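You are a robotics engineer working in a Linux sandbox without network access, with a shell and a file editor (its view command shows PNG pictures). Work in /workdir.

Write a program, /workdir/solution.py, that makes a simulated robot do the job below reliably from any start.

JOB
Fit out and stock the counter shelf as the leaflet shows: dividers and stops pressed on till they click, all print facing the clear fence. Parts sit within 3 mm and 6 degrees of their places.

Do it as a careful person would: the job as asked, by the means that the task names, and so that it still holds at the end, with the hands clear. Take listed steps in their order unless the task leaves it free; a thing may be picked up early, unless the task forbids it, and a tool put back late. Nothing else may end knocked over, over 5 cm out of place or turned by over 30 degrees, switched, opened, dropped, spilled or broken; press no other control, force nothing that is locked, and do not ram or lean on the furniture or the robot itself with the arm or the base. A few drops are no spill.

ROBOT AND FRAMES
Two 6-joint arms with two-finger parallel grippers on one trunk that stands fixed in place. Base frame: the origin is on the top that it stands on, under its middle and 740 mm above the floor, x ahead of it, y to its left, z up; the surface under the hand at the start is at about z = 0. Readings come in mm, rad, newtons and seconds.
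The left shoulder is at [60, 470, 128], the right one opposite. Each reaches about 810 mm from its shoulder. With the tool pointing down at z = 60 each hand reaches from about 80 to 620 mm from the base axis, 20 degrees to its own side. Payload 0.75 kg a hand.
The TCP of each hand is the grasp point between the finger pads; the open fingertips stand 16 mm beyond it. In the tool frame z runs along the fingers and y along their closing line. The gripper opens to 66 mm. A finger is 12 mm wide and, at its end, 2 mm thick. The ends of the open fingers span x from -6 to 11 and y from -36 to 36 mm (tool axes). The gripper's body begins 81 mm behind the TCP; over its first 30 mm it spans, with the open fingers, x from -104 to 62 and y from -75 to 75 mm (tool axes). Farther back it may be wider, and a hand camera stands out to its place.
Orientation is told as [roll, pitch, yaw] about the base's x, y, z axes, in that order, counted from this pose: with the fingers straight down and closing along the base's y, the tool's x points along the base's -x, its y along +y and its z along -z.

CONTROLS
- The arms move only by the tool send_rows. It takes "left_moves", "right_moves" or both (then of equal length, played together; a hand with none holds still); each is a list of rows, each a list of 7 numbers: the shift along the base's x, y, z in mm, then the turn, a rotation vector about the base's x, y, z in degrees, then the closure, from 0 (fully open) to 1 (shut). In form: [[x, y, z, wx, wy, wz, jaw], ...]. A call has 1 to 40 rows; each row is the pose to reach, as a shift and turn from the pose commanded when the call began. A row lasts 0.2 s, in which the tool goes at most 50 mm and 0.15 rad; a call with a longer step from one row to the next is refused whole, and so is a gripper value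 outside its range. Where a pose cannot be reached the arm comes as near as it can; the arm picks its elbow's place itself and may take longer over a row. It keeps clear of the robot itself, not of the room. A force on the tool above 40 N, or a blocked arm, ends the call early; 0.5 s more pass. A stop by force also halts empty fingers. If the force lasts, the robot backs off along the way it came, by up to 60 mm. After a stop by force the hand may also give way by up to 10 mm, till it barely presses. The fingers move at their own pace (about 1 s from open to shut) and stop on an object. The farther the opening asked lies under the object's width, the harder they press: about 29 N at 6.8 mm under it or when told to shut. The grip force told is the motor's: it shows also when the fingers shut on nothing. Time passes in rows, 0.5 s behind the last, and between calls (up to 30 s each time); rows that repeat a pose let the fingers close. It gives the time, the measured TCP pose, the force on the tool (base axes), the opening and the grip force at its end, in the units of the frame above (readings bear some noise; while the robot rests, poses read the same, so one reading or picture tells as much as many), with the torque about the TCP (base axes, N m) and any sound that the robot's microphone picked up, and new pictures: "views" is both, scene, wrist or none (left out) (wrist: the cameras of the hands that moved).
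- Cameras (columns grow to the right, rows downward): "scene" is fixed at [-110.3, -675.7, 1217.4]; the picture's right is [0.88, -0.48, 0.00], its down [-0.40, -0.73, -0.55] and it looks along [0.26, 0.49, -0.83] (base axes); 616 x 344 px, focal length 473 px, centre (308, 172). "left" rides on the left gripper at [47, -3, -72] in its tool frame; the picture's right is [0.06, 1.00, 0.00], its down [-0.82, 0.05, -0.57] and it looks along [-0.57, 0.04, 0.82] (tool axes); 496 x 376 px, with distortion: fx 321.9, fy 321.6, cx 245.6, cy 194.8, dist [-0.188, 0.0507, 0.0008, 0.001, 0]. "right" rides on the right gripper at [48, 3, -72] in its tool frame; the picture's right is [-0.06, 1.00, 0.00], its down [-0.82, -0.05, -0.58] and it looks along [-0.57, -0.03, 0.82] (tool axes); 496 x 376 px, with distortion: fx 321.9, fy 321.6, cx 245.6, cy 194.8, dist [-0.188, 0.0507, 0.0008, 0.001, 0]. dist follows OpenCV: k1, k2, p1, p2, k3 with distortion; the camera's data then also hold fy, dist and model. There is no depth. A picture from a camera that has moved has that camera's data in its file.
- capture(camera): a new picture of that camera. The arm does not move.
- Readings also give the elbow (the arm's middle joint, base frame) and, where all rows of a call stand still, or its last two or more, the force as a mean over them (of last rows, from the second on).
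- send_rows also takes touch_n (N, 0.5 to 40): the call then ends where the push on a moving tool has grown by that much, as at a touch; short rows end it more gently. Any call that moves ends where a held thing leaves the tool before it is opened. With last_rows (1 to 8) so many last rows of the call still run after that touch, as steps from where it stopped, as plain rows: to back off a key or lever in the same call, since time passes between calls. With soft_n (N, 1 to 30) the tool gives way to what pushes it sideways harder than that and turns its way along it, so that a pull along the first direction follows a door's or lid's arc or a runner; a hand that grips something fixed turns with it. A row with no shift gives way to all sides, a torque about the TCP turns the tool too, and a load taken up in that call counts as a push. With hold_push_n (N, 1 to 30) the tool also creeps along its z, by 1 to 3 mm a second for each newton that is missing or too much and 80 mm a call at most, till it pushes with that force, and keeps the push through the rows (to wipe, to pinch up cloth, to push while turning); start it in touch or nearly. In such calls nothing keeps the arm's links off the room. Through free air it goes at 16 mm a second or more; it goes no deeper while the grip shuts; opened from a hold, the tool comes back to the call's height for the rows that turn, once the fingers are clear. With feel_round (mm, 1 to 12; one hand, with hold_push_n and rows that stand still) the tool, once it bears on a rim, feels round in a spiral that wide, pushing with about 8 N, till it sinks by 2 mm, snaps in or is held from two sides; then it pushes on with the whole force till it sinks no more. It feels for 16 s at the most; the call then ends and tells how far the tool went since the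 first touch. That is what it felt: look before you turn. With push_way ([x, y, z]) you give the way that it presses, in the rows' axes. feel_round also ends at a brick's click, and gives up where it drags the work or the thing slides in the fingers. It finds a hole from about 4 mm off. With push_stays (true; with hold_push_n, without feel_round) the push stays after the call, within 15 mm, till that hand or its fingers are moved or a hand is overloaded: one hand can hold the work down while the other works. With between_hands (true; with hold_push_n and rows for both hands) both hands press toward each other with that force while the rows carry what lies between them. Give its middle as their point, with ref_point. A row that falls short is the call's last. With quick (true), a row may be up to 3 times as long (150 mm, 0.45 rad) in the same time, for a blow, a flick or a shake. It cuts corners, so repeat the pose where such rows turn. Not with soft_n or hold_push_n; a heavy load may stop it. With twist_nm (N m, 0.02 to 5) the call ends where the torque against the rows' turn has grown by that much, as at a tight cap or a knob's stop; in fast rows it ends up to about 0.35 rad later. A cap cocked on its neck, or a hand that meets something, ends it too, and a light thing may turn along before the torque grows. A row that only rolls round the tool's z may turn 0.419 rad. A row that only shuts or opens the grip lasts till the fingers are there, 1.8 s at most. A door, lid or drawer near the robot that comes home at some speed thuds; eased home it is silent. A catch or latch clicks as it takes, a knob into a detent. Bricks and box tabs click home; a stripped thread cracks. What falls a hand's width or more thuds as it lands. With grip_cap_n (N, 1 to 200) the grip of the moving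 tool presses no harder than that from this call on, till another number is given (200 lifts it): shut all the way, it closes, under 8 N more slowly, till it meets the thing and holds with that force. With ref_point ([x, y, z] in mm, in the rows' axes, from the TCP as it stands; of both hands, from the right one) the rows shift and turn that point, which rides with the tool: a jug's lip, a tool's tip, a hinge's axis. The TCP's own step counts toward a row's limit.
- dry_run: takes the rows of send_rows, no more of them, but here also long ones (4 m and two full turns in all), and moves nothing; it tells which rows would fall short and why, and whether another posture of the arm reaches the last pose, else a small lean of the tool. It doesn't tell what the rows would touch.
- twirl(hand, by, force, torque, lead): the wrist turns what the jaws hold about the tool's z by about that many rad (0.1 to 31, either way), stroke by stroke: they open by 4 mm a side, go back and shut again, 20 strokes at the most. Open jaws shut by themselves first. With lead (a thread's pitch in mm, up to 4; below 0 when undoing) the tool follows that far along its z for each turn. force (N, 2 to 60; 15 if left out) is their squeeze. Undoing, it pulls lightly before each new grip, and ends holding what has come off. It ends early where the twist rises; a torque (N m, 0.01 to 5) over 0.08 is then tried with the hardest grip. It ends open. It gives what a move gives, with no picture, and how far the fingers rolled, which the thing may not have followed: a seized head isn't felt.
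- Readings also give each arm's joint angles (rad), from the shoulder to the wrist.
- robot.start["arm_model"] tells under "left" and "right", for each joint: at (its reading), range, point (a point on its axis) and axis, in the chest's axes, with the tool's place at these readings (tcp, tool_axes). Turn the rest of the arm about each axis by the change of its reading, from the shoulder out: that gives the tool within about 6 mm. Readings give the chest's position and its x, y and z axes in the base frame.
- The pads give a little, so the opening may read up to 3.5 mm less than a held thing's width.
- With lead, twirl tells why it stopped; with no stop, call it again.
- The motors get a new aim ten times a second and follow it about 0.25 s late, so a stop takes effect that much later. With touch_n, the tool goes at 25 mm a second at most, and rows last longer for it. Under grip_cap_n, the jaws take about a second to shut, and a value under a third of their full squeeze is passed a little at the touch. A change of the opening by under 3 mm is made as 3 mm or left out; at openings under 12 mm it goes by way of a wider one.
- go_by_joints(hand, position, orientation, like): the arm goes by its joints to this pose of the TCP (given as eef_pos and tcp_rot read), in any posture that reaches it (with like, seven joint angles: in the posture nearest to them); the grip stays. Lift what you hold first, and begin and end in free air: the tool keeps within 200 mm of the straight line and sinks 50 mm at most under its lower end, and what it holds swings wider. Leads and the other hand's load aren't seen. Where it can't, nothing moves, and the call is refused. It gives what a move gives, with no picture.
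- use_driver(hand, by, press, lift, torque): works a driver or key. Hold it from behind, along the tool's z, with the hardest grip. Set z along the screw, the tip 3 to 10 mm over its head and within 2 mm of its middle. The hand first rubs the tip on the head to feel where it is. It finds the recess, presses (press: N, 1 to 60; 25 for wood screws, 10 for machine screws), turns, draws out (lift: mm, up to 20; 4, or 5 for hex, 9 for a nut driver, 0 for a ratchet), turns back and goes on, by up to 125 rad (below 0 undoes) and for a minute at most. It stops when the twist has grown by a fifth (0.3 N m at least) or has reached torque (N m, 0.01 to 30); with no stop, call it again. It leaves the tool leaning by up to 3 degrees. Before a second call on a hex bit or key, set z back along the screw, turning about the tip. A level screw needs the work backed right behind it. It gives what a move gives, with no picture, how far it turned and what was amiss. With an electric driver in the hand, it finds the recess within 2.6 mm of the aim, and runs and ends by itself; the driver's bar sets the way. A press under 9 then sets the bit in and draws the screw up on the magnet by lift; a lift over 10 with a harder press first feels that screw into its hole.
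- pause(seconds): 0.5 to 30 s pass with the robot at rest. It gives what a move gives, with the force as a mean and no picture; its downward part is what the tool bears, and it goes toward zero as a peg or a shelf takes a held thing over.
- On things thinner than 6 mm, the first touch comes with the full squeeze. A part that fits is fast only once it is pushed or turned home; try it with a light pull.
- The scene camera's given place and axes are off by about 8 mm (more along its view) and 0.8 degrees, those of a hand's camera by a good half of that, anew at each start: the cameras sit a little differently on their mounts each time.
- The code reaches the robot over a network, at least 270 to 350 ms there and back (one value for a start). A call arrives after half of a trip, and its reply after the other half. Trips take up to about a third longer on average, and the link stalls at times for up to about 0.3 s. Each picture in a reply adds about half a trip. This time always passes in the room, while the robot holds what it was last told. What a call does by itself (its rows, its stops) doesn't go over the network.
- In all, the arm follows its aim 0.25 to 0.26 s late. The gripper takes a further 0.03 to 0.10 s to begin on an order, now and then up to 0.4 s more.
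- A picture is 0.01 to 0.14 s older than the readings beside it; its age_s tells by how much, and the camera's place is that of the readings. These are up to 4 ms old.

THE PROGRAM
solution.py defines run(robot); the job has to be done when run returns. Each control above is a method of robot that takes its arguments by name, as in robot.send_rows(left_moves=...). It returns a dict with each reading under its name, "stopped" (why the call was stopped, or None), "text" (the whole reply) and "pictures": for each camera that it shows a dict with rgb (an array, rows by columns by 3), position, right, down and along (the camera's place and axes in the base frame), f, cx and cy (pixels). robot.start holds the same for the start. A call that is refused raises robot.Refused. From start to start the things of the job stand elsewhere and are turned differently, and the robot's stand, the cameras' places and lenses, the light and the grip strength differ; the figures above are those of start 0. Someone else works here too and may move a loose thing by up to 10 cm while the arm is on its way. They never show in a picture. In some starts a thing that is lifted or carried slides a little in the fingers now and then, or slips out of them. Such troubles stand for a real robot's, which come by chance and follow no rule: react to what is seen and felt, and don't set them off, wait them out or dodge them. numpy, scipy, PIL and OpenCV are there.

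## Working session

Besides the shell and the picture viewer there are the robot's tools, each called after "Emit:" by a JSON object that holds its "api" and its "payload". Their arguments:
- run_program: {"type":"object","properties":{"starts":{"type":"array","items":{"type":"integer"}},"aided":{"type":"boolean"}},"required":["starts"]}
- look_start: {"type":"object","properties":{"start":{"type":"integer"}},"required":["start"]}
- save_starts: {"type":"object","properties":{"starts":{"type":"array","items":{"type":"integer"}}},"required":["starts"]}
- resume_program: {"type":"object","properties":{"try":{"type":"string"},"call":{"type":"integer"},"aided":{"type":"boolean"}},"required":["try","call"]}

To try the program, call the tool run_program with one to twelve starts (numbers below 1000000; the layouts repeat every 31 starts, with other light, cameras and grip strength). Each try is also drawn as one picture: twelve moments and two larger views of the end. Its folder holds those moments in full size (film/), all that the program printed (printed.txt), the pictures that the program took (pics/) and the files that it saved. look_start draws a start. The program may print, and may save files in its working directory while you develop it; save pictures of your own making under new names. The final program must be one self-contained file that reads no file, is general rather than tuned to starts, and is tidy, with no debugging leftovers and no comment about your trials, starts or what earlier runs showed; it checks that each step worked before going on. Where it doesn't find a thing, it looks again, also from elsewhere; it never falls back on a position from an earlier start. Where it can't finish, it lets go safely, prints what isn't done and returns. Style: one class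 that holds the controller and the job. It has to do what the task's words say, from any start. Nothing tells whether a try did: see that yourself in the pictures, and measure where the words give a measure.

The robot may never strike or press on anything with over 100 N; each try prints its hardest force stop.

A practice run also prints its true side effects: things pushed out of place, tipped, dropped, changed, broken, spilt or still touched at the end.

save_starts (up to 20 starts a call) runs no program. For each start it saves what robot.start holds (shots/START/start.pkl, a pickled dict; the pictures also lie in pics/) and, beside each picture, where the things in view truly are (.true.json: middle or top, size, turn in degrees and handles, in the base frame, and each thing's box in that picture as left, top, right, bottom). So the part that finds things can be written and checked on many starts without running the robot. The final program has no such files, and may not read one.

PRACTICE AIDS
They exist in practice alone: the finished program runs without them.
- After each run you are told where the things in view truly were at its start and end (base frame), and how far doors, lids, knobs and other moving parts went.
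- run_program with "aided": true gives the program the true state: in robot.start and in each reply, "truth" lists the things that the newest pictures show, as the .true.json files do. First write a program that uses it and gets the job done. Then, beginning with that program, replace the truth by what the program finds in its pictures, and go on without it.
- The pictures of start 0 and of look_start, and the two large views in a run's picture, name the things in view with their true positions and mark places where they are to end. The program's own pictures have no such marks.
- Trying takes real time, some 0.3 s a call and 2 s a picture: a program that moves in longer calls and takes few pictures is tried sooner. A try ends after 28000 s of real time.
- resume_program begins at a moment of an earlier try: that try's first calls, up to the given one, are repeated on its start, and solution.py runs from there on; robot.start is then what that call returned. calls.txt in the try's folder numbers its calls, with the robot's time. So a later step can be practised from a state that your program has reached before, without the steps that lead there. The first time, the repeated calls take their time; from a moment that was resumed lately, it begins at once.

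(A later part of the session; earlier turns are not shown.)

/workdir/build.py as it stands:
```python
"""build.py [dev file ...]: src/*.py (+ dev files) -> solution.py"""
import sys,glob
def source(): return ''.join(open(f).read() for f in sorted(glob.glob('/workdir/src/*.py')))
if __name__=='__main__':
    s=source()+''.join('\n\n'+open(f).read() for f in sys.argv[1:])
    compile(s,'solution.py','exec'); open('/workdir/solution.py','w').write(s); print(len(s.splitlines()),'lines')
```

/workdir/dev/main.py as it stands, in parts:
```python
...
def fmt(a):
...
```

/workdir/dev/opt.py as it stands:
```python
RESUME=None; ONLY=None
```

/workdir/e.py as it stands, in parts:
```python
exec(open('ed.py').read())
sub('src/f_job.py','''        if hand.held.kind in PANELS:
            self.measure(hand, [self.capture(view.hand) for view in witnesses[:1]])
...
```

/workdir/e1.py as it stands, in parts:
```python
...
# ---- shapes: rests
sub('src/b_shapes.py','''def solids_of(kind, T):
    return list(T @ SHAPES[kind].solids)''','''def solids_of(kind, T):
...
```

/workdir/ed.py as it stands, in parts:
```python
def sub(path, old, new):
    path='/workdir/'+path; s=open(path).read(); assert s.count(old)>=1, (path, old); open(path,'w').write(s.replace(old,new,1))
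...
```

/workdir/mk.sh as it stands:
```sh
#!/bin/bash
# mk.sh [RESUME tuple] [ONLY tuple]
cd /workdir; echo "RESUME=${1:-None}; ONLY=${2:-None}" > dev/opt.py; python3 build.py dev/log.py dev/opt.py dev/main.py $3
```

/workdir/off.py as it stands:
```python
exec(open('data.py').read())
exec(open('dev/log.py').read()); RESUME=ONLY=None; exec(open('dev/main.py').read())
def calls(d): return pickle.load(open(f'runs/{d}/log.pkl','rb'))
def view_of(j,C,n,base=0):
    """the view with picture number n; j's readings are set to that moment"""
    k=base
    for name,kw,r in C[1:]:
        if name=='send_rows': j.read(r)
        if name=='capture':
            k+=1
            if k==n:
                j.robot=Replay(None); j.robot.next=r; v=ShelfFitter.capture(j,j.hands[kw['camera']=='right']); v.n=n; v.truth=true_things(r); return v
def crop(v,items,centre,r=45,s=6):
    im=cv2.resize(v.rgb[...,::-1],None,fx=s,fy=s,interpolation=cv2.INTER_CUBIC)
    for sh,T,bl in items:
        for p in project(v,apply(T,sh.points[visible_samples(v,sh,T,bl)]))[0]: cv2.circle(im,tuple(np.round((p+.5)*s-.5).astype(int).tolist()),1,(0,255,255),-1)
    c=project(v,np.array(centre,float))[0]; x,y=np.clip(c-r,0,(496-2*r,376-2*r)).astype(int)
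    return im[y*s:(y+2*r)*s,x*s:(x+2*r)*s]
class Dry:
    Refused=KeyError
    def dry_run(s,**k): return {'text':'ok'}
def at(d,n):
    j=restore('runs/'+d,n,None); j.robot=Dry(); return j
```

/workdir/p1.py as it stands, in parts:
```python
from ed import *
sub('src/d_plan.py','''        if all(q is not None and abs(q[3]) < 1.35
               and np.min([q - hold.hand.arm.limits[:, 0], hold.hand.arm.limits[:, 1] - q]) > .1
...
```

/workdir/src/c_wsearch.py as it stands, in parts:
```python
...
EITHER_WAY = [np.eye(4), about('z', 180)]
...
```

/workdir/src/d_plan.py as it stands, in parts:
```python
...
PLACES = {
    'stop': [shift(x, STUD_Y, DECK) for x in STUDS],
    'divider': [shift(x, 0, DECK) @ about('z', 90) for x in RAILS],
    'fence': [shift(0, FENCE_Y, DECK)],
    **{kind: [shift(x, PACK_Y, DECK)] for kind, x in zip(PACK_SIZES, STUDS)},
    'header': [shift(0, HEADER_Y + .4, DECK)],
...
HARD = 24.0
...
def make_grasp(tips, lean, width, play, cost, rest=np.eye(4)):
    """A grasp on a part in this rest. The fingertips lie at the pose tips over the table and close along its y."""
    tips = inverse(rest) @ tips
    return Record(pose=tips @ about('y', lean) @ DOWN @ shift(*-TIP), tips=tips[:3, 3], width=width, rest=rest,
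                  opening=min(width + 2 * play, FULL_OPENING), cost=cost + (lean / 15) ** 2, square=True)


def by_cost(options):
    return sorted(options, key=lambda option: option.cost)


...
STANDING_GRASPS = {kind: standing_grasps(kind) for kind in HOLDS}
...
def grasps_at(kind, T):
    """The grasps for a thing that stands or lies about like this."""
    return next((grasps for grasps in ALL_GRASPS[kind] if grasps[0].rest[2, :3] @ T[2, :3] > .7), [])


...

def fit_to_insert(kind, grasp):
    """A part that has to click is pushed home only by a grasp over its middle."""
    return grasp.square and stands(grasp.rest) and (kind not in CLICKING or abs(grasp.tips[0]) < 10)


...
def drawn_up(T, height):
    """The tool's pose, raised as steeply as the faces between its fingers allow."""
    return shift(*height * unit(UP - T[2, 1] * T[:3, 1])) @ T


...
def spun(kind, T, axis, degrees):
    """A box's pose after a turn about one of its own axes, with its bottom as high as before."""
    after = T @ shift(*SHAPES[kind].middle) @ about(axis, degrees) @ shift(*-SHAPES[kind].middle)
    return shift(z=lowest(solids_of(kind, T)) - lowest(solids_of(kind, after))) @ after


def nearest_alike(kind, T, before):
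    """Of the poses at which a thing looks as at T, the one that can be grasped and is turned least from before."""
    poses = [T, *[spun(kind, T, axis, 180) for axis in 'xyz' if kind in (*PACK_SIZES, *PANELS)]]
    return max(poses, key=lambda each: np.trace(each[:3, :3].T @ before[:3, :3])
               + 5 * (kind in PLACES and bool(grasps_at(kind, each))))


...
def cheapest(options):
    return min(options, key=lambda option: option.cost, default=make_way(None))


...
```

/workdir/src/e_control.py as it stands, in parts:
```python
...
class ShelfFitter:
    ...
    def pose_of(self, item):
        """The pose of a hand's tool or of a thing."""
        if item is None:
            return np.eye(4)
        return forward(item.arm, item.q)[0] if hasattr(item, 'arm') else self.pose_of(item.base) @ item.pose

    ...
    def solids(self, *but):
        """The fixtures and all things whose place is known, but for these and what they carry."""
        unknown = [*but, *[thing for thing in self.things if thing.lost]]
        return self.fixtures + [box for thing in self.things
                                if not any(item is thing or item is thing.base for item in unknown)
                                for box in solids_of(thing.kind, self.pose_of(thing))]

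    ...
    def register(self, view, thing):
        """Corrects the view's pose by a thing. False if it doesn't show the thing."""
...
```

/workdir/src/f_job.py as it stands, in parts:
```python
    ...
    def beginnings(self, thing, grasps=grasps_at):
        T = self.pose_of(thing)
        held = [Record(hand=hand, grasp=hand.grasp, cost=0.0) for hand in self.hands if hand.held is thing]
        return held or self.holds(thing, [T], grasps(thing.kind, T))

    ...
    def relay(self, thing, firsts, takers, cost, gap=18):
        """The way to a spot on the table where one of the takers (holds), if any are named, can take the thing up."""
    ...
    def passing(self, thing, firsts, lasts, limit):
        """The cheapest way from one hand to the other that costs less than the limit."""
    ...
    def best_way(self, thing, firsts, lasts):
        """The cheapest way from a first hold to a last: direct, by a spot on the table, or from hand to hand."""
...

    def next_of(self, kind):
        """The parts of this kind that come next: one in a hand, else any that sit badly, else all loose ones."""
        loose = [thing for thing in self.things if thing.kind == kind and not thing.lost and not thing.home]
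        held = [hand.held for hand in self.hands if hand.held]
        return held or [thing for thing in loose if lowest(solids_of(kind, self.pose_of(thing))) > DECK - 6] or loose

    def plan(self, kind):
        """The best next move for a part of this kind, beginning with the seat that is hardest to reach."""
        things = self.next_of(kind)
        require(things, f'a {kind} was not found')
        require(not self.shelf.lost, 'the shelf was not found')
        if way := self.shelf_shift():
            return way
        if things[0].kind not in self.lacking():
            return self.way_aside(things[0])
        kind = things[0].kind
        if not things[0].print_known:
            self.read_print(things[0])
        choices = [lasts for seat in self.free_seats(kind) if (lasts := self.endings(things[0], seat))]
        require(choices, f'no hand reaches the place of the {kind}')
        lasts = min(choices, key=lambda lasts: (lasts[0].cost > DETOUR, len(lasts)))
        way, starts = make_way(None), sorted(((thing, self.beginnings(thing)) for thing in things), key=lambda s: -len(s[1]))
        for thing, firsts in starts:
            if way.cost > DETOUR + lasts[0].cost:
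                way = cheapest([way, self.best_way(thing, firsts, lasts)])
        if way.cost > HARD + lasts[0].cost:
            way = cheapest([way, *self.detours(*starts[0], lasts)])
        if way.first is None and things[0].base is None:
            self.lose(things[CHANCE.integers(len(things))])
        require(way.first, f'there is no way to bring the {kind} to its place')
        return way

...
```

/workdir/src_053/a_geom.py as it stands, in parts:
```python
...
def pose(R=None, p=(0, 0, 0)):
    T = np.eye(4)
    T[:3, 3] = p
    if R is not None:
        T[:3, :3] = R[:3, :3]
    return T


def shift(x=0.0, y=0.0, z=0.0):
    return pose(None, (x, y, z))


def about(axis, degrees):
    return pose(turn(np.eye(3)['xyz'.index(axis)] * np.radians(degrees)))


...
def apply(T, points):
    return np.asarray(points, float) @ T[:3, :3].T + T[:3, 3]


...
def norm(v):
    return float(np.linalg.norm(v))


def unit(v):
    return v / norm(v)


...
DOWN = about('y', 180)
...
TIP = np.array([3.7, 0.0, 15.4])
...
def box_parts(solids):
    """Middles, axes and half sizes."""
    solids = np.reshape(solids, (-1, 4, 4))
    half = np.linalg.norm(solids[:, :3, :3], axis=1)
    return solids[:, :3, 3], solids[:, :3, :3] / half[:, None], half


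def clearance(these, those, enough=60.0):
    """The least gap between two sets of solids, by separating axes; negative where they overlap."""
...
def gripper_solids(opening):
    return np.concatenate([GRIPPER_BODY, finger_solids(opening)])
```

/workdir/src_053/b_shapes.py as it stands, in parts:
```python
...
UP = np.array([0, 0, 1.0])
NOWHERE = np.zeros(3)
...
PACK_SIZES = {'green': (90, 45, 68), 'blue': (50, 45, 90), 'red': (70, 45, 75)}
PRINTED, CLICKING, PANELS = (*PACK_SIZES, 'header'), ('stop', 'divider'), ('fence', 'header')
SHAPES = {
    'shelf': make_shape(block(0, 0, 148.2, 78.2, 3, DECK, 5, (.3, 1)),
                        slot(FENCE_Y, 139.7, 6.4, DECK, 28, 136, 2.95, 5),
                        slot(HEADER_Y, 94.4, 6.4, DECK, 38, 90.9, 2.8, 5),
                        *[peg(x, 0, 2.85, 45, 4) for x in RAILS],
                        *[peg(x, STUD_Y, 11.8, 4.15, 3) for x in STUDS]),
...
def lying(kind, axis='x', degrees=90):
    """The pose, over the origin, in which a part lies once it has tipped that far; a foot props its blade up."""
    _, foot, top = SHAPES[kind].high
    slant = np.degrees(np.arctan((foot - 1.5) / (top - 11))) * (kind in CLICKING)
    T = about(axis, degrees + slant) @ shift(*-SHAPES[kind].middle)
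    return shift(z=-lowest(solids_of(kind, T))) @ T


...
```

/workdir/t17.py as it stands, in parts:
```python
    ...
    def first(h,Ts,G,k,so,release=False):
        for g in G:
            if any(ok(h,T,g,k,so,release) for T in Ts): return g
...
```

View /workdir/v/m.png

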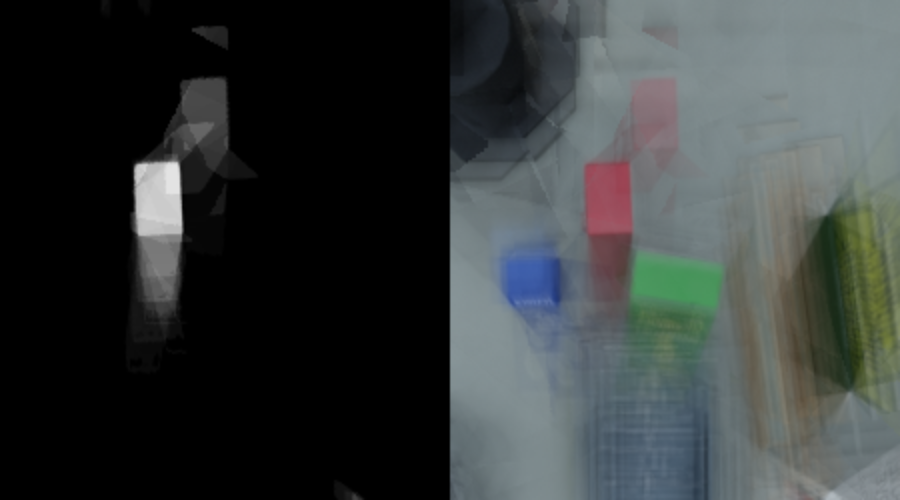

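```bash
cd /workdir; python3 - <<'E'
from off import *
ims=[]
for d,st,kind,ns in (('055_start156',470,'divider',(86,87,89)),('055_start158',152,'stop',(58,60,61))):
    j=at(d,st); C=calls(d); th=j.next_of(kind)[0]; T=j.pose_of(th); print(kind,T.round(2),[ (t.kind,t.lost,t.home) for t in j.next_of(kind)])
    for n in ns:
        v=view_of(j,C,n); j.register(v,j.shelf)
        ims.append(crop(v,[(SHAPES[kind],T,j.solids(th))] if n==ns[-1] else [],apply(T,SHAPES[kind].middle),80,3))
cv2.imwrite('v/m.png',np.vstack([np.hstack(ims[:3]),np.hstack(ims[3:])]))
E
```

```text
divider [[  0.8  -0.4   0.3 276. ]
 [  0.5   0.5  -0.7 -26.6]
 [  0.1   0.7   0.7  30. ]
 [  0.    0.    0.    1. ]] [('divider', False, False)]
stop [[  0.1   1.   -0.3 186.1]
 [ -0.2   0.3   0.9  89.5]
 [  1.   -0.    0.2  37.1]
 [  0.    0.    0.    1. ]] [('stop', False, False)]
```

View /workdir/v/m.png

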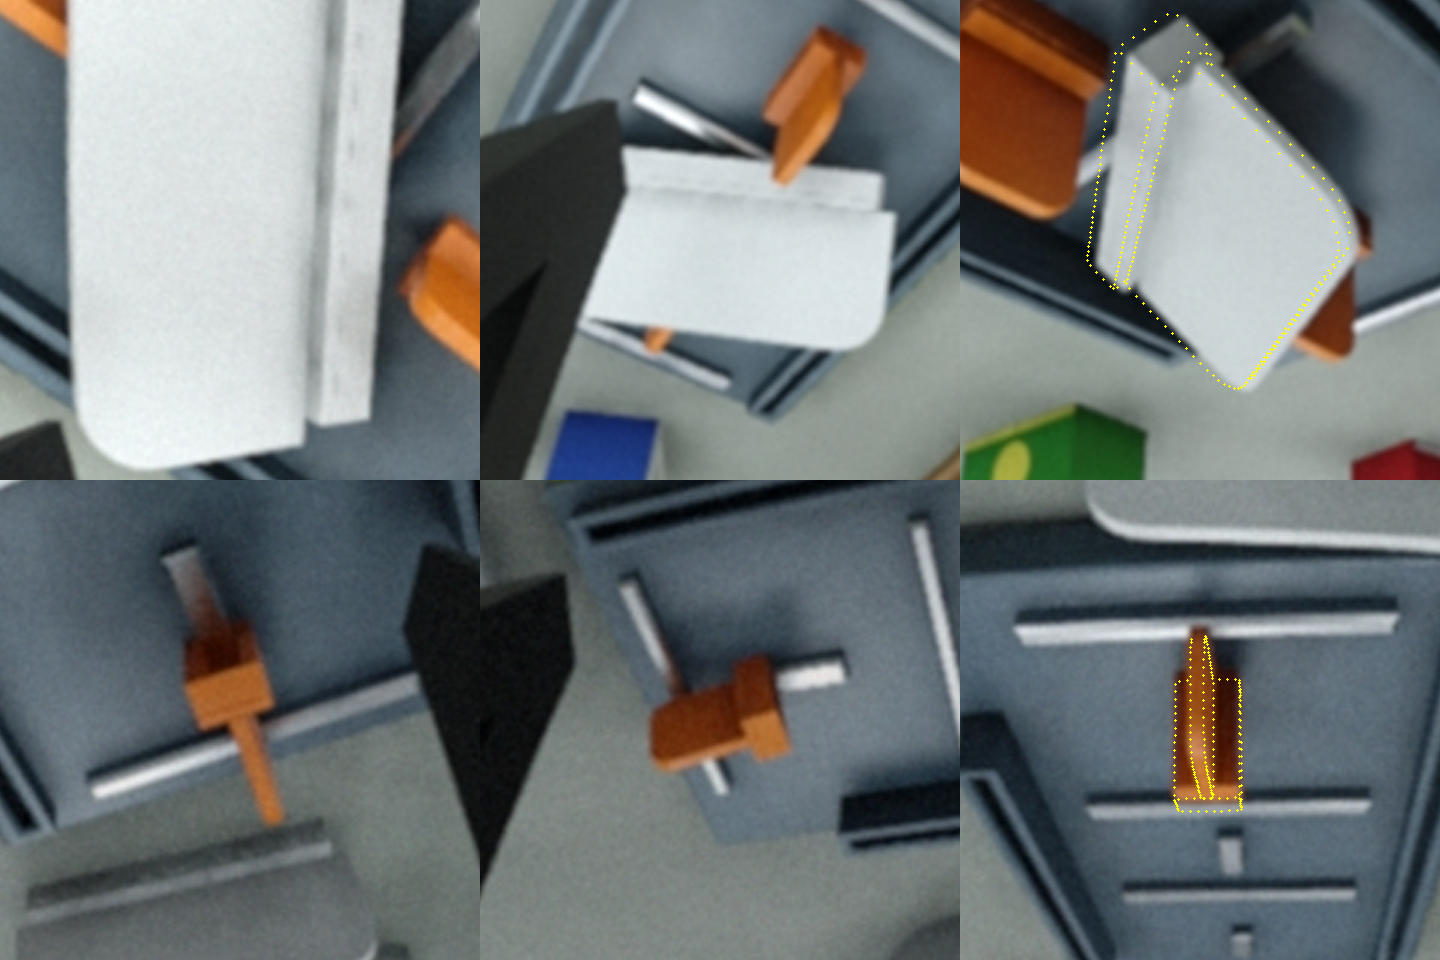

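```bash
cd /workdir; sed -n '/^def solid(/,$p' src/a_geom.py; cat dev/drop.py
```

```text
def solid(T, low, high):
    low, high = np.array(low, float), np.array(high, float)
    return T @ shift(*(low + high) / 2) @ np.diag([*(high - low) / 2, 1])


def box_parts(solids):
    """Middles, axes and half sizes."""
    solids = np.reshape(solids, (-1, 4, 4))
    half = np.linalg.norm(solids[:, :3, :3], axis=1)
    return solids[:, :3, 3], solids[:, :3, :3] / half[:, None], half


def clearance(these, those, enough=60.0):
    """The least gap between two sets of solids, by separating axes; negative where they overlap."""
    (p, A, a), (q, B, b) = box_parts(these), box_parts(those)
    way = np.abs(np.einsum('ijk,jkl->ijl', p[:, None] - q, B)) - b
    i, j = np.nonzero(way.max(2) - np.linalg.norm(a, axis=1)[:, None] < enough)
    if len(i) == 0:
        return enough
    A, a, b = A[i].transpose(0, 2, 1), a[i, :, None], b[j, None, :]
    R, t = A @ B[j], A @ (q[j] - p[i])[..., None]
    S, one, two = np.abs(R), [1, 2, 0], [2, 0, 1]
    own = np.abs(t) - a - (S * b).sum(2, keepdims=True)
    other = np.abs((t * R).sum(1, keepdims=True)) - (S * a).sum(1, keepdims=True) - b
    crossed = (np.abs(t[:, two] * R[:, one] - t[:, one] * R[:, two]) - a[:, one] * S[:, two] - a[:, two] * S[:, one]
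               - b[..., one] * S[..., two] - b[..., two] * S[..., one] - .01) / np.sqrt(np.maximum(1 - R * R, 1e-6))
    return min(enough, np.max([gaps.max((1, 2)) for gaps in (own, other, crossed)], 0).min())


def lowest(solids):
    solids = np.reshape(solids, (-1, 4, 4))
    return (solids[:, 2, 3] - np.abs(solids[:, 2, :3]).sum(1)).min()


def hidden(eye, points, solids, grow=0.0):
    """Which points the solids hide from the eye."""
    out = np.zeros(len(points), bool)
    for middle, axes, half in zip(*box_parts(solids)):
        origin = (eye - middle) @ axes
        way = (points - eye) @ axes
        way[np.abs(way) < 1e-9] = 1e-9
        a, b = (-half - grow - origin) / way, (half + grow - origin) / way
        enter, leave = np.minimum(a, b).max(1), np.maximum(a, b).min(1)
        out |= (enter < leave) & (enter < 1) & (leave > 0)
    return out


def finger_section(z, opening):
    """Span in x, and inner and outer y, of a finger at the tool's z."""
    back = min(TIP[2] - z, 68)
    return -2 - .42 * back, 9.2 + .28 * back, opening / 2 + .05 * back, opening / 2 + 2 + .42 * back


GRIPPER_BODY = np.array([solid(np.eye(4), low, high) for low, high in (
    ((-30, -75, -99), (20, 75, -74)), ((-42, -60, -102), (28, 60, -92)), ((18, -13, -94), (63, 13, -66)),
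    ((-118, -28, -138), (14, 28, -96)), ((-43, -43, -228), (43, 43, -135)))])


def finger_solids(opening):
    solids, levels = [], (TIP[2], 11, 5, -2, -12, -24, -38, -74)
    for z1, z0 in zip(levels, levels[1:]):
        x0, x1, _, outer = finger_section(z0, opening)
        inner = finger_section(z1, opening)[2]
        solids += [solid(np.eye(4), (x0, inner, z0), (x1, outer, z1)), solid(np.eye(4), (x0, -outer, z0), (x1, -inner, z1))]
    return np.array(solids)


def gripper_solids(opening):
    return np.concatenate([GRIPPER_BODY, finger_solids(opening)])
# dev only: test harness that opens the fingers in mid-carry, to exercise the recovery
DROPS=dict(stop=0,divider=0,fence=0,green=0,blue=0,red=0,header=0)
_instrument=instrument
def instrument(j,rec,stop_at=None):
    _instrument(j,rec); rng=np.random.default_rng(int(abs(j.hands[0].camera[0,3])*1e4)%9999+SEED); left=dict(DROPS); trv=j.travel
    def travel(hand,goal):
        th=hand.held
        if not th or left[th.kind]<=0 or rng.random()>1.8: return trv(hand,goal)
        left[th.kind]-=1; real=rec.r.send_rows; key=f'{hand.name}_moves'
        def fake(**kw):
            rows=[list(r) for r in kw[key]]; k=int(rng.integers(min(DROP_FROM,len(rows)-1),max(2,min(len(rows),DROP_TO)))); jaw=float(max(0,1-(hand.opening+14)/66))
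            if th.kind in TIPPED:
                ax=j.pose_of(hand)[:3,0]*(1,1,0); ax=ax/norm(ax)*rng.choice([-1,1]); r0=rows[k]; R0=turn(np.radians(r0[3:6]))
                rows=rows[:k+1]+[[*r0[:3],*map(float,np.degrees(turn_vector(turn(R0@ax*np.radians(a))@R0))),1.0] for a in (7,14,21,28,35,35,35,35,35,35,35)]; k+=8
            rows=rows[:k+4]
            for r in rows[k:]: r[6]=jaw
            rows+=[rows[-1][:6]+[1.0]]*3
            r=dict(real(**{**kw,key:rows})); r['stopped']='test drop'; say('   DROP',th.kind,'row',k,'of',len(kw[key]),r.get('heard'),r[f'{hand.name}_opening'],[(t['centre'],t['yaw'],t['tilt']) for t in true_things(r) if KIND.get(t['name'])==th.kind]); return r
        rec.send_rows=lambda **kw:(lambda r:(rec.calls.append(('send_rows',kw,r)),r)[1])(fake(**kw))
        try: return trv(hand,goal)
        finally: del rec.send_rows
    j.travel=travel
TIPPED=('red','blue'); SEED=3; DROP_FROM=2; DROP_TO=5
```

```bash
cd /workdir; python3 - <<'E'
from ed import *
sub('src/b_shapes.py',"""    slant = np.degrees(np.arctan((foot - 1.5) / (top - 11))) * (kind in CLICKING)
""","""    slant = np.degrees(np.arctan((foot - 1.5) / (top - 11))) * np.sin(np.radians(degrees)) * (kind in CLICKING and axis == 'x')
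""")
sub('src/d_plan.py',"""def fit_to_insert(kind, grasp):""",'''def loose_grasps(kind, T):
    """Grasps across any two faces of a part that lies askew, from any side but from below."""
    shape, grasps = SHAPES[kind], []
    rests = [np.eye(4), *[lying(kind, *way) for way in (('x', 90), ('x', -90), ('x', 180), ('y', 90), ('y', -90))]]
    for (middle, _, halves), k in itertools.product(zip(*box_parts(shape.solids)), range(3)):
        spans = np.linspace(-1, 1, 5)[:, None] * np.maximum(0, halves - 12) * (np.arange(3) != k)
        points = middle + np.unique(np.round(list(itertools.product(*spans.T)) + NOWHERE, -1), axis=0)
        for point, degrees in itertools.product(points, range(0, 360, 15)) if halves[k] < 28 else ():
            tips = pose(np.roll(np.eye(3), k - 1, 0), point) @ about('y', degrees) @ shift(z=-4)
            steep, tool = T[2, :3] @ tips[:3, 2], tips @ DOWN @ shift(*-TIP)
            if steep > -.1 and clearance(tool @ gripper_solids(2 * halves[k] + 2), shape.solids) > .5:
                rest = max(rests, key=lambda rest: rest[2, :3] @ tips[:3, 2])
                cost = 12 * (1 - steep) + (norm(point - shape.middle) / 40) ** 2
                grasps += [make_grasp(rest @ tips @ way, 0, 2 * halves[k], 6, cost, rest) for way in EITHER_WAY]
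    return by_cost(grasps)


def fit_to_insert(kind, grasp):''')
sub('src/d_plan.py',"""    return shift(*height * unit(UP - T[2, 1] * T[:3, 1])) @ T
""","""    return shift(*height * (unit(UP - T[2, 1] * T[:3, 1]) if abs(T[2, 1]) < .85 else -T[:3, 2])) @ T
""")
sub('src/d_plan.py',"""    poses = [T, *[spun(kind, T, axis, 180) for axis in 'xyz' if kind in (*PACK_SIZES, *PANELS)]]
""","""    poses = [T, *[spun(kind, T, axis, 180) for axis in ('z' if kind in CLICKING else 'xyz') if kind in PLACES]]
""")
sub('src/f_job.py',"""    def next_of(self, kind):""",'''    def rescue(self, thing, lasts):
        """The way for a part that lies askew: by any grasp to the other hand or, failing that, onto the table."""
        firsts = self.beginnings(thing, loose_grasps)[:120]
        takers = [Record(hand=hand, grasp=grasp, cost=HARD + grasp.cost, seat=None)
                  for hand in self.hands for grasp in STANDING_GRASPS[thing.kind]]
        return cheapest([self.best_way(thing, firsts, lasts), self.passing(thing, firsts, takers, np.inf),
                         self.relay(thing, firsts, [], HARD if firsts and grasps_at(thing.kind, firsts[0].grasp.rest) else 3 * HARD)])

    def next_of(self, kind):''')
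sub('src/f_job.py',"""        if way.first is None and things[0].base is None:
""","""        if way.first is None:
            way = self.rescue(starts[0][0], lasts)
        if way.first is None and things[0].base is None:
""")
E
cat > q10.py <<'E'
from off import *
for a in sys.argv[1:]:
    d,st,kind=a.split(':'); j=at(d,int(st)); th=j.next_of(kind)[0]; t=time.time()
    G=loose_grasps(kind,j.pose_of(th)); F=j.beginnings(th,loose_grasps); print(len(G),len(F),time.time()-t,[(f.hand.name,f.grasp.tips.round(),round(f.grasp.width),round(f.cost,1)) for f in F[:6]])
    w=j.plan(kind); print(fmt(w),w.first.grasp.tips,w.first.grasp.width,(j.pose_of(th)@w.first.grasp.pose)[:3,2],time.time()-t)
E
python3 q10.py 055_start156:470:divider 055_start158:152:stop
```

```text
522 20 1.1253759860992432 [('right', array([-1.,  0., 39.]), 3, np.float64(4.1)), ('right', array([19.,  0., 23.]), 3, np.float64(4.2)), ('right', array([19.,  0., 19.]), 3, np.float64(4.2)), ('right', array([19.,  0., 29.]), 3, np.float64(4.2)), ('right', array([20.,  0., 23.]), 3, np.float64(4.3)), ('right', array([20.,  0., 19.]), 3, np.float64(4.3))]
way(12.3 rightg(x-1 c4.1) spot[150 -60   0]) [-1.  0. 39.] 3.0 [-0.5  0.5 -0.7] 4.0564446449279785
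118 18 0.33939433097839355 [('left', array([-4.,  0., 21.]), 3, np.float64(0.0)), ('left', array([-4.,  0., 25.]), 3, np.float64(0.0)), ('left', array([-4.,  0.,  6.]), 16, np.float64(0.4)), ('left', array([-3.,  0., 20.]), 3, np.float64(0.6)), ('left', array([-3.,  0., 24.]), 3, np.float64(0.6)), ('right', array([-4.,  0.,  6.]), 16, np.float64(0.6))]
way(8.9 leftg(x-4 c0.4) > rightg(x0 c0.4) meet) [-4.   0.   5.5] 16.4 [-0.1  0.2 -1. ] 1.714141845703125
```

```bash
cd /workdir; ./mk.sh "('055_start156',470)" "('stop','divider')"
```

```text
2542 lines
```

Emit:
{"api": "resume_program", "payload": {"try": "055_start156", "call": 470, "aided": true}}

```text
start 156: the program ran to its end; ended at 1080 s after 143 calls; force stops 0; side effects: none; picture: runs/056_start156/film.png
truly, at the start (base frame, mm): counter shelf middle [289.0, -5.0, 19.0], turned 87.0 degrees; front fence middle [460.0, -142.0, 25.0], turned -89.0 degrees; header board middle [508.0, -141.0, 76.0], turned -89.0 degrees; dish bar pack middle [43.0, -153.0, 34.0], turned 173.0 degrees; freshener pack middle [310.0, -240.0, 45.0], turned -66.0 degrees; rose soap pack middle [153.0, -308.0, 38.0], turned 97.0 degrees; lane divider middle [362.0, 202.0, 28.0], turned -106.0 degrees; lane divider middle [284.0, 254.0, 28.0], turned -93.0 degrees; lane divider middle [295.0, 305.0, 28.0], turned -94.0 degrees; lane divider middle [289.0, 360.0, 28.0], turned -104.0 degrees; back stop middle [112.0, 105.0, 6.0], turned -43.0 degrees; back stop middle [490.0, 307.0, 6.0], turned -57.0 degrees; back stop middle [195.0, 440.0, 6.0], turned -44.0 degrees; figure three tile middle [395.0, 493.0, 35.0], turned -90.0 degrees; figure four tile middle [325.0, 517.0, 35.0], turned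 -90.0 degrees; panel holder middle [484.0, -142.0, 13.0], turned -89.0 degrees
truly, at the end (base frame, mm): counter shelf middle [289.0, -5.0, 19.0], turned 87.0 degrees; front fence middle [460.0, -142.0, 25.0], turned -89.0 degrees; header board middle [508.0, -141.0, 76.0], turned -89.0 degrees; dish bar pack middle [43.0, -153.0, 34.0], turned 173.0 degrees; freshener pack middle [310.0, -240.0, 45.0], turned -66.0 degrees; rose soap pack middle [153.0, -308.0, 38.0], turned 97.0 degrees; lane divider middle [296.0, 128.0, 46.0], turned -93.0 degrees; lane divider middle [282.0, -138.0, 46.0], turned 87.0 degrees; lane divider middle [291.0, 39.0, 46.0], turned -93.0 degrees; lane divider middle [288.0, -29.0, 46.0], turned 87.0 degrees; back stop middle [293.0, 84.0, 39.0], turned 87.0 degrees; back stop middle [284.0, -83.0, 39.0], turned 88.0 degrees; back stop middle [289.0, 5.0, 39.0], turned 88.0 degrees; figure four tile middle [325.0, 517.0, 35.0], turned -90.0 degrees; figure five tile middle [325.0, 565.0, 35.0], turned -90.0 degrees; figure three tile middle [395.0, 493.0, 35.0], turned -90.0 degrees
Trouble: the left hand has not got through.
Not done: 1 x fence, 1 x green, 1 x blue, 1 x red, 1 x header.
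```

```bash
cd /workdir; grep -v -E "register|glide|press|settle" runs/056*/say.txt | head -24 | cut -c1-170; ./mk.sh "('055_start158',152)" "('stop',)"
```

```text
survey() #470 t802 r0
== divider #470
plan(divider) -> way(12.3 rightg(x-1 c4.1) spot[150 -60   0])
pick_up(right divider g(x-1 c4.1)) #470 t802 r3
  refit divider v90r 0.69/99 [ 0.9 -4.9  2. ] [-0.5  0.2  1. ] 
  refit divider v91r 0.70/160 [ 0.5  2.8 -2.3] [-0.2  0.6  0.5] 
set_down(right [150 -60   0]) #481 t827 r9
  refit divider v92r 0.65/62 [-0.1 -0.2 -0.7] [-0.5 -0.2 -0.1] 
== divider #488
plan(divider) -> way(0.2 rightg(x0 c0.1) > rightg(x0 c0.1))
pick_up(right divider g(x0 c0.1)) #488 t841 r19
  refit divider v93r 0.85/191 [-1.8  2.  -0.6] [ 0.2 -0.4 -0.4] 
  refit divider v94r 0.78/174 [ 1.3 -2.4 -1.5] [-0.1  0.1 -0.2] 
insert(right [-133    0   18]) #497 t859 r24
  refit shelf v95r 0.75/293 [-0.7  2.  -0.1] [ 0.1 -0.1  0.2] 
  refit divider v95r 0.83/58 [0.  0.2 1. ] [-0.  -0.2 -0.2] 
  measure None [-132.4    0.5   90.3] [ 1.3  2.4 89.8] true [-132.1   -1.9   91. ] yaw 0 tilt 2
  refit shelf v97r 0.70/217 [-1.  -0.6  1.1] [-0.5  0.2  1. ] 
  refit divider v97r 0.63/236 [ 3.5 -0.3  3.3] [ 0.2  0.6 -0.3] 
  measure view96 [-134.    -1.9   61.4] [-0.  -0.4 88.6] true [-133.1   -2.    60. ] yaw 0 tilt 1
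  enter(right [-133    0   18] 0) -> True
    send right True None snap [ 1.9  2.3 19.9]  #511
  push_home(right [-133    0   18] ) -> True
== divider #514
2542 lines
```

Emit:
{"api": "resume_program", "payload": {"try": "055_start158", "call": 152, "aided": true}}

```text
start 158: the program ran to its end; ended at 793 s after 177 calls; force stops 0; side effects: none; picture: runs/057_start158/film.png
truly, at the start (base frame, mm): counter shelf middle [215.0, -2.0, 19.0], turned 106.0 degrees; front fence middle [463.0, -202.0, 25.0], turned -91.0 degrees; header board middle [511.0, -204.0, 76.0], turned -91.0 degrees; dish bar pack middle [350.0, -260.0, 34.0], turned -67.0 degrees; freshener pack middle [232.0, -332.0, 45.0], turned 79.0 degrees; rose soap pack middle [144.0, -255.0, 38.0], turned -106.0 degrees; lane divider middle [201.0, 193.0, 28.0], turned -79.0 degrees; lane divider middle [352.0, 216.0, 28.0], turned -110.0 degrees; lane divider middle [171.0, 242.0, 28.0], turned -98.0 degrees; lane divider middle [232.0, 335.0, 28.0], turned -77.0 degrees; back stop middle [442.0, 329.0, 6.0], turned -147.0 degrees; back stop middle [420.0, 90.0, 6.0], turned 14.0 degrees; back stop middle [405.0, -67.0, 6.0], turned -159.0 degrees; panel holder middle [487.0, -203.0, 13.0], turned -91.0 degrees; counter shelf leaflet middle [648.0, 138.0, 133.0], turned -89.0 degrees; figure three tile middle [395.0, 493.0, 35.0], turned -90.0 degrees
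truly, at the end (base frame, mm): counter shelf middle [215.0, -2.0, 19.0], turned 106.0 degrees; front fence middle [463.0, -202.0, 25.0], turned -91.0 degrees; header board middle [511.0, -204.0, 76.0], turned -91.0 degrees; dish bar pack middle [350.0, -260.0, 34.0], turned -67.0 degrees; freshener pack middle [232.0, -332.0, 45.0], turned 79.0 degrees; rose soap pack middle [144.0, -255.0, 38.0], turned -106.0 degrees; lane divider middle [201.0, 193.0, 28.0], turned -79.0 degrees; lane divider middle [352.0, 216.0, 28.0], turned -110.0 degrees; lane divider middle [171.0, 242.0, 28.0], turned -98.0 degrees; lane divider middle [232.0, 335.0, 28.0], turned -77.0 degrees; back stop middle [236.0, -78.0, 39.0], turned 106.0 degrees; back stop middle [212.0, 8.0, 39.0], turned 106.0 degrees; back stop middle [190.0, 83.0, 39.0], turned 106.0 degrees; figure four tile middle [325.0, 517.0, 35.0], turned -90.0 degrees; figure five tile middle [325.0, 565.0, 35.0], turned -90.0 degrees; figure one tile middle [395.0, 541.0, 35.0], turned -90.0 degrees
Trouble: the place of the stop is blocked.
Not done: 4 x divider, 1 x fence, 1 x green, 1 x blue, 1 x red, 1 x header.
```

```bash
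cd /workdir; grep -v -E "register|glide|press|settle" runs/057*/say.txt | head -24 | cut -c1-170
```

```text
survey() #152 t411 r0
== stop #152
plan(stop) -> way(8.9 leftg(x-4 c0.4) > rightg(x0 c0.4) meet)
pick_up(left stop g(x-4 c0.4)) #152 t411 r1
  refit stop v62l 0.63/108 [-1.1  2.3 -0.8] [ 0.3 -0.9  0.6] 
  refit stop v63l 0.62/142 [-0.2  0.   0.2] [0.3 0.1 0.3] 
hand_over(left ?) #162 t428 r6
  refit stop v64l 0.60/72 [ 0.1 -0.2 -0.4] [ 0.4  0.2 -0.7] 
  refit stop v65r 0.55/108 [-1.8  0.6 -1.2] [-0.3 -5.  -2.7] 
  refit stop v66r 0.62/107 [ 0.4  0.3 -0.5] [-0.6  0.7 -1.8] 
insert(right [89  1 18]) #181 t466 r19
  refit shelf v67r 0.74/264 [-0.  -0.  -0.2] [-0.2 -0.2 -0.1] 
  refit stop v67r 0.48/62 [-0.2  0.5  1.3] [-0.6 -0.5  0.1] 
  measure None [85.7 -0.3 76.3] [0.4 1.1 0.8] true [84.9 -1.5 76. ] yaw 0 tilt 1
  refit shelf v69r 0.72/199 [-0.2 -0.3 -0. ] [ 0.   0.  -0.3] 
  refit stop v69r 0.54/186 [ 0.3 -1.2 -0.6] [ 1.1  0.1 -0.2] 
  measure view68 [86.4  1.3 53. ] [ 0.2 -0.5 -0.4] true [86.7  1.2 53. ] yaw 0 tilt 1
  enter(right [89  1 18] 0) -> True
    send right True None snap [ 1.   1.8 16.7]  #197
  push_home(right [89  1 18] ) -> True
== stop #200
plan(stop) -> way(8.0 leftg(x0 c0.0) > rightg(x0 c0.0) meet)
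pick_up(left stop g(x0 c0.0)) #200 t502 r36
  refit stop v70l 0.84/108 [-0.1 -0.2  1.7] [ 0.   0.1 -0. ] 
```

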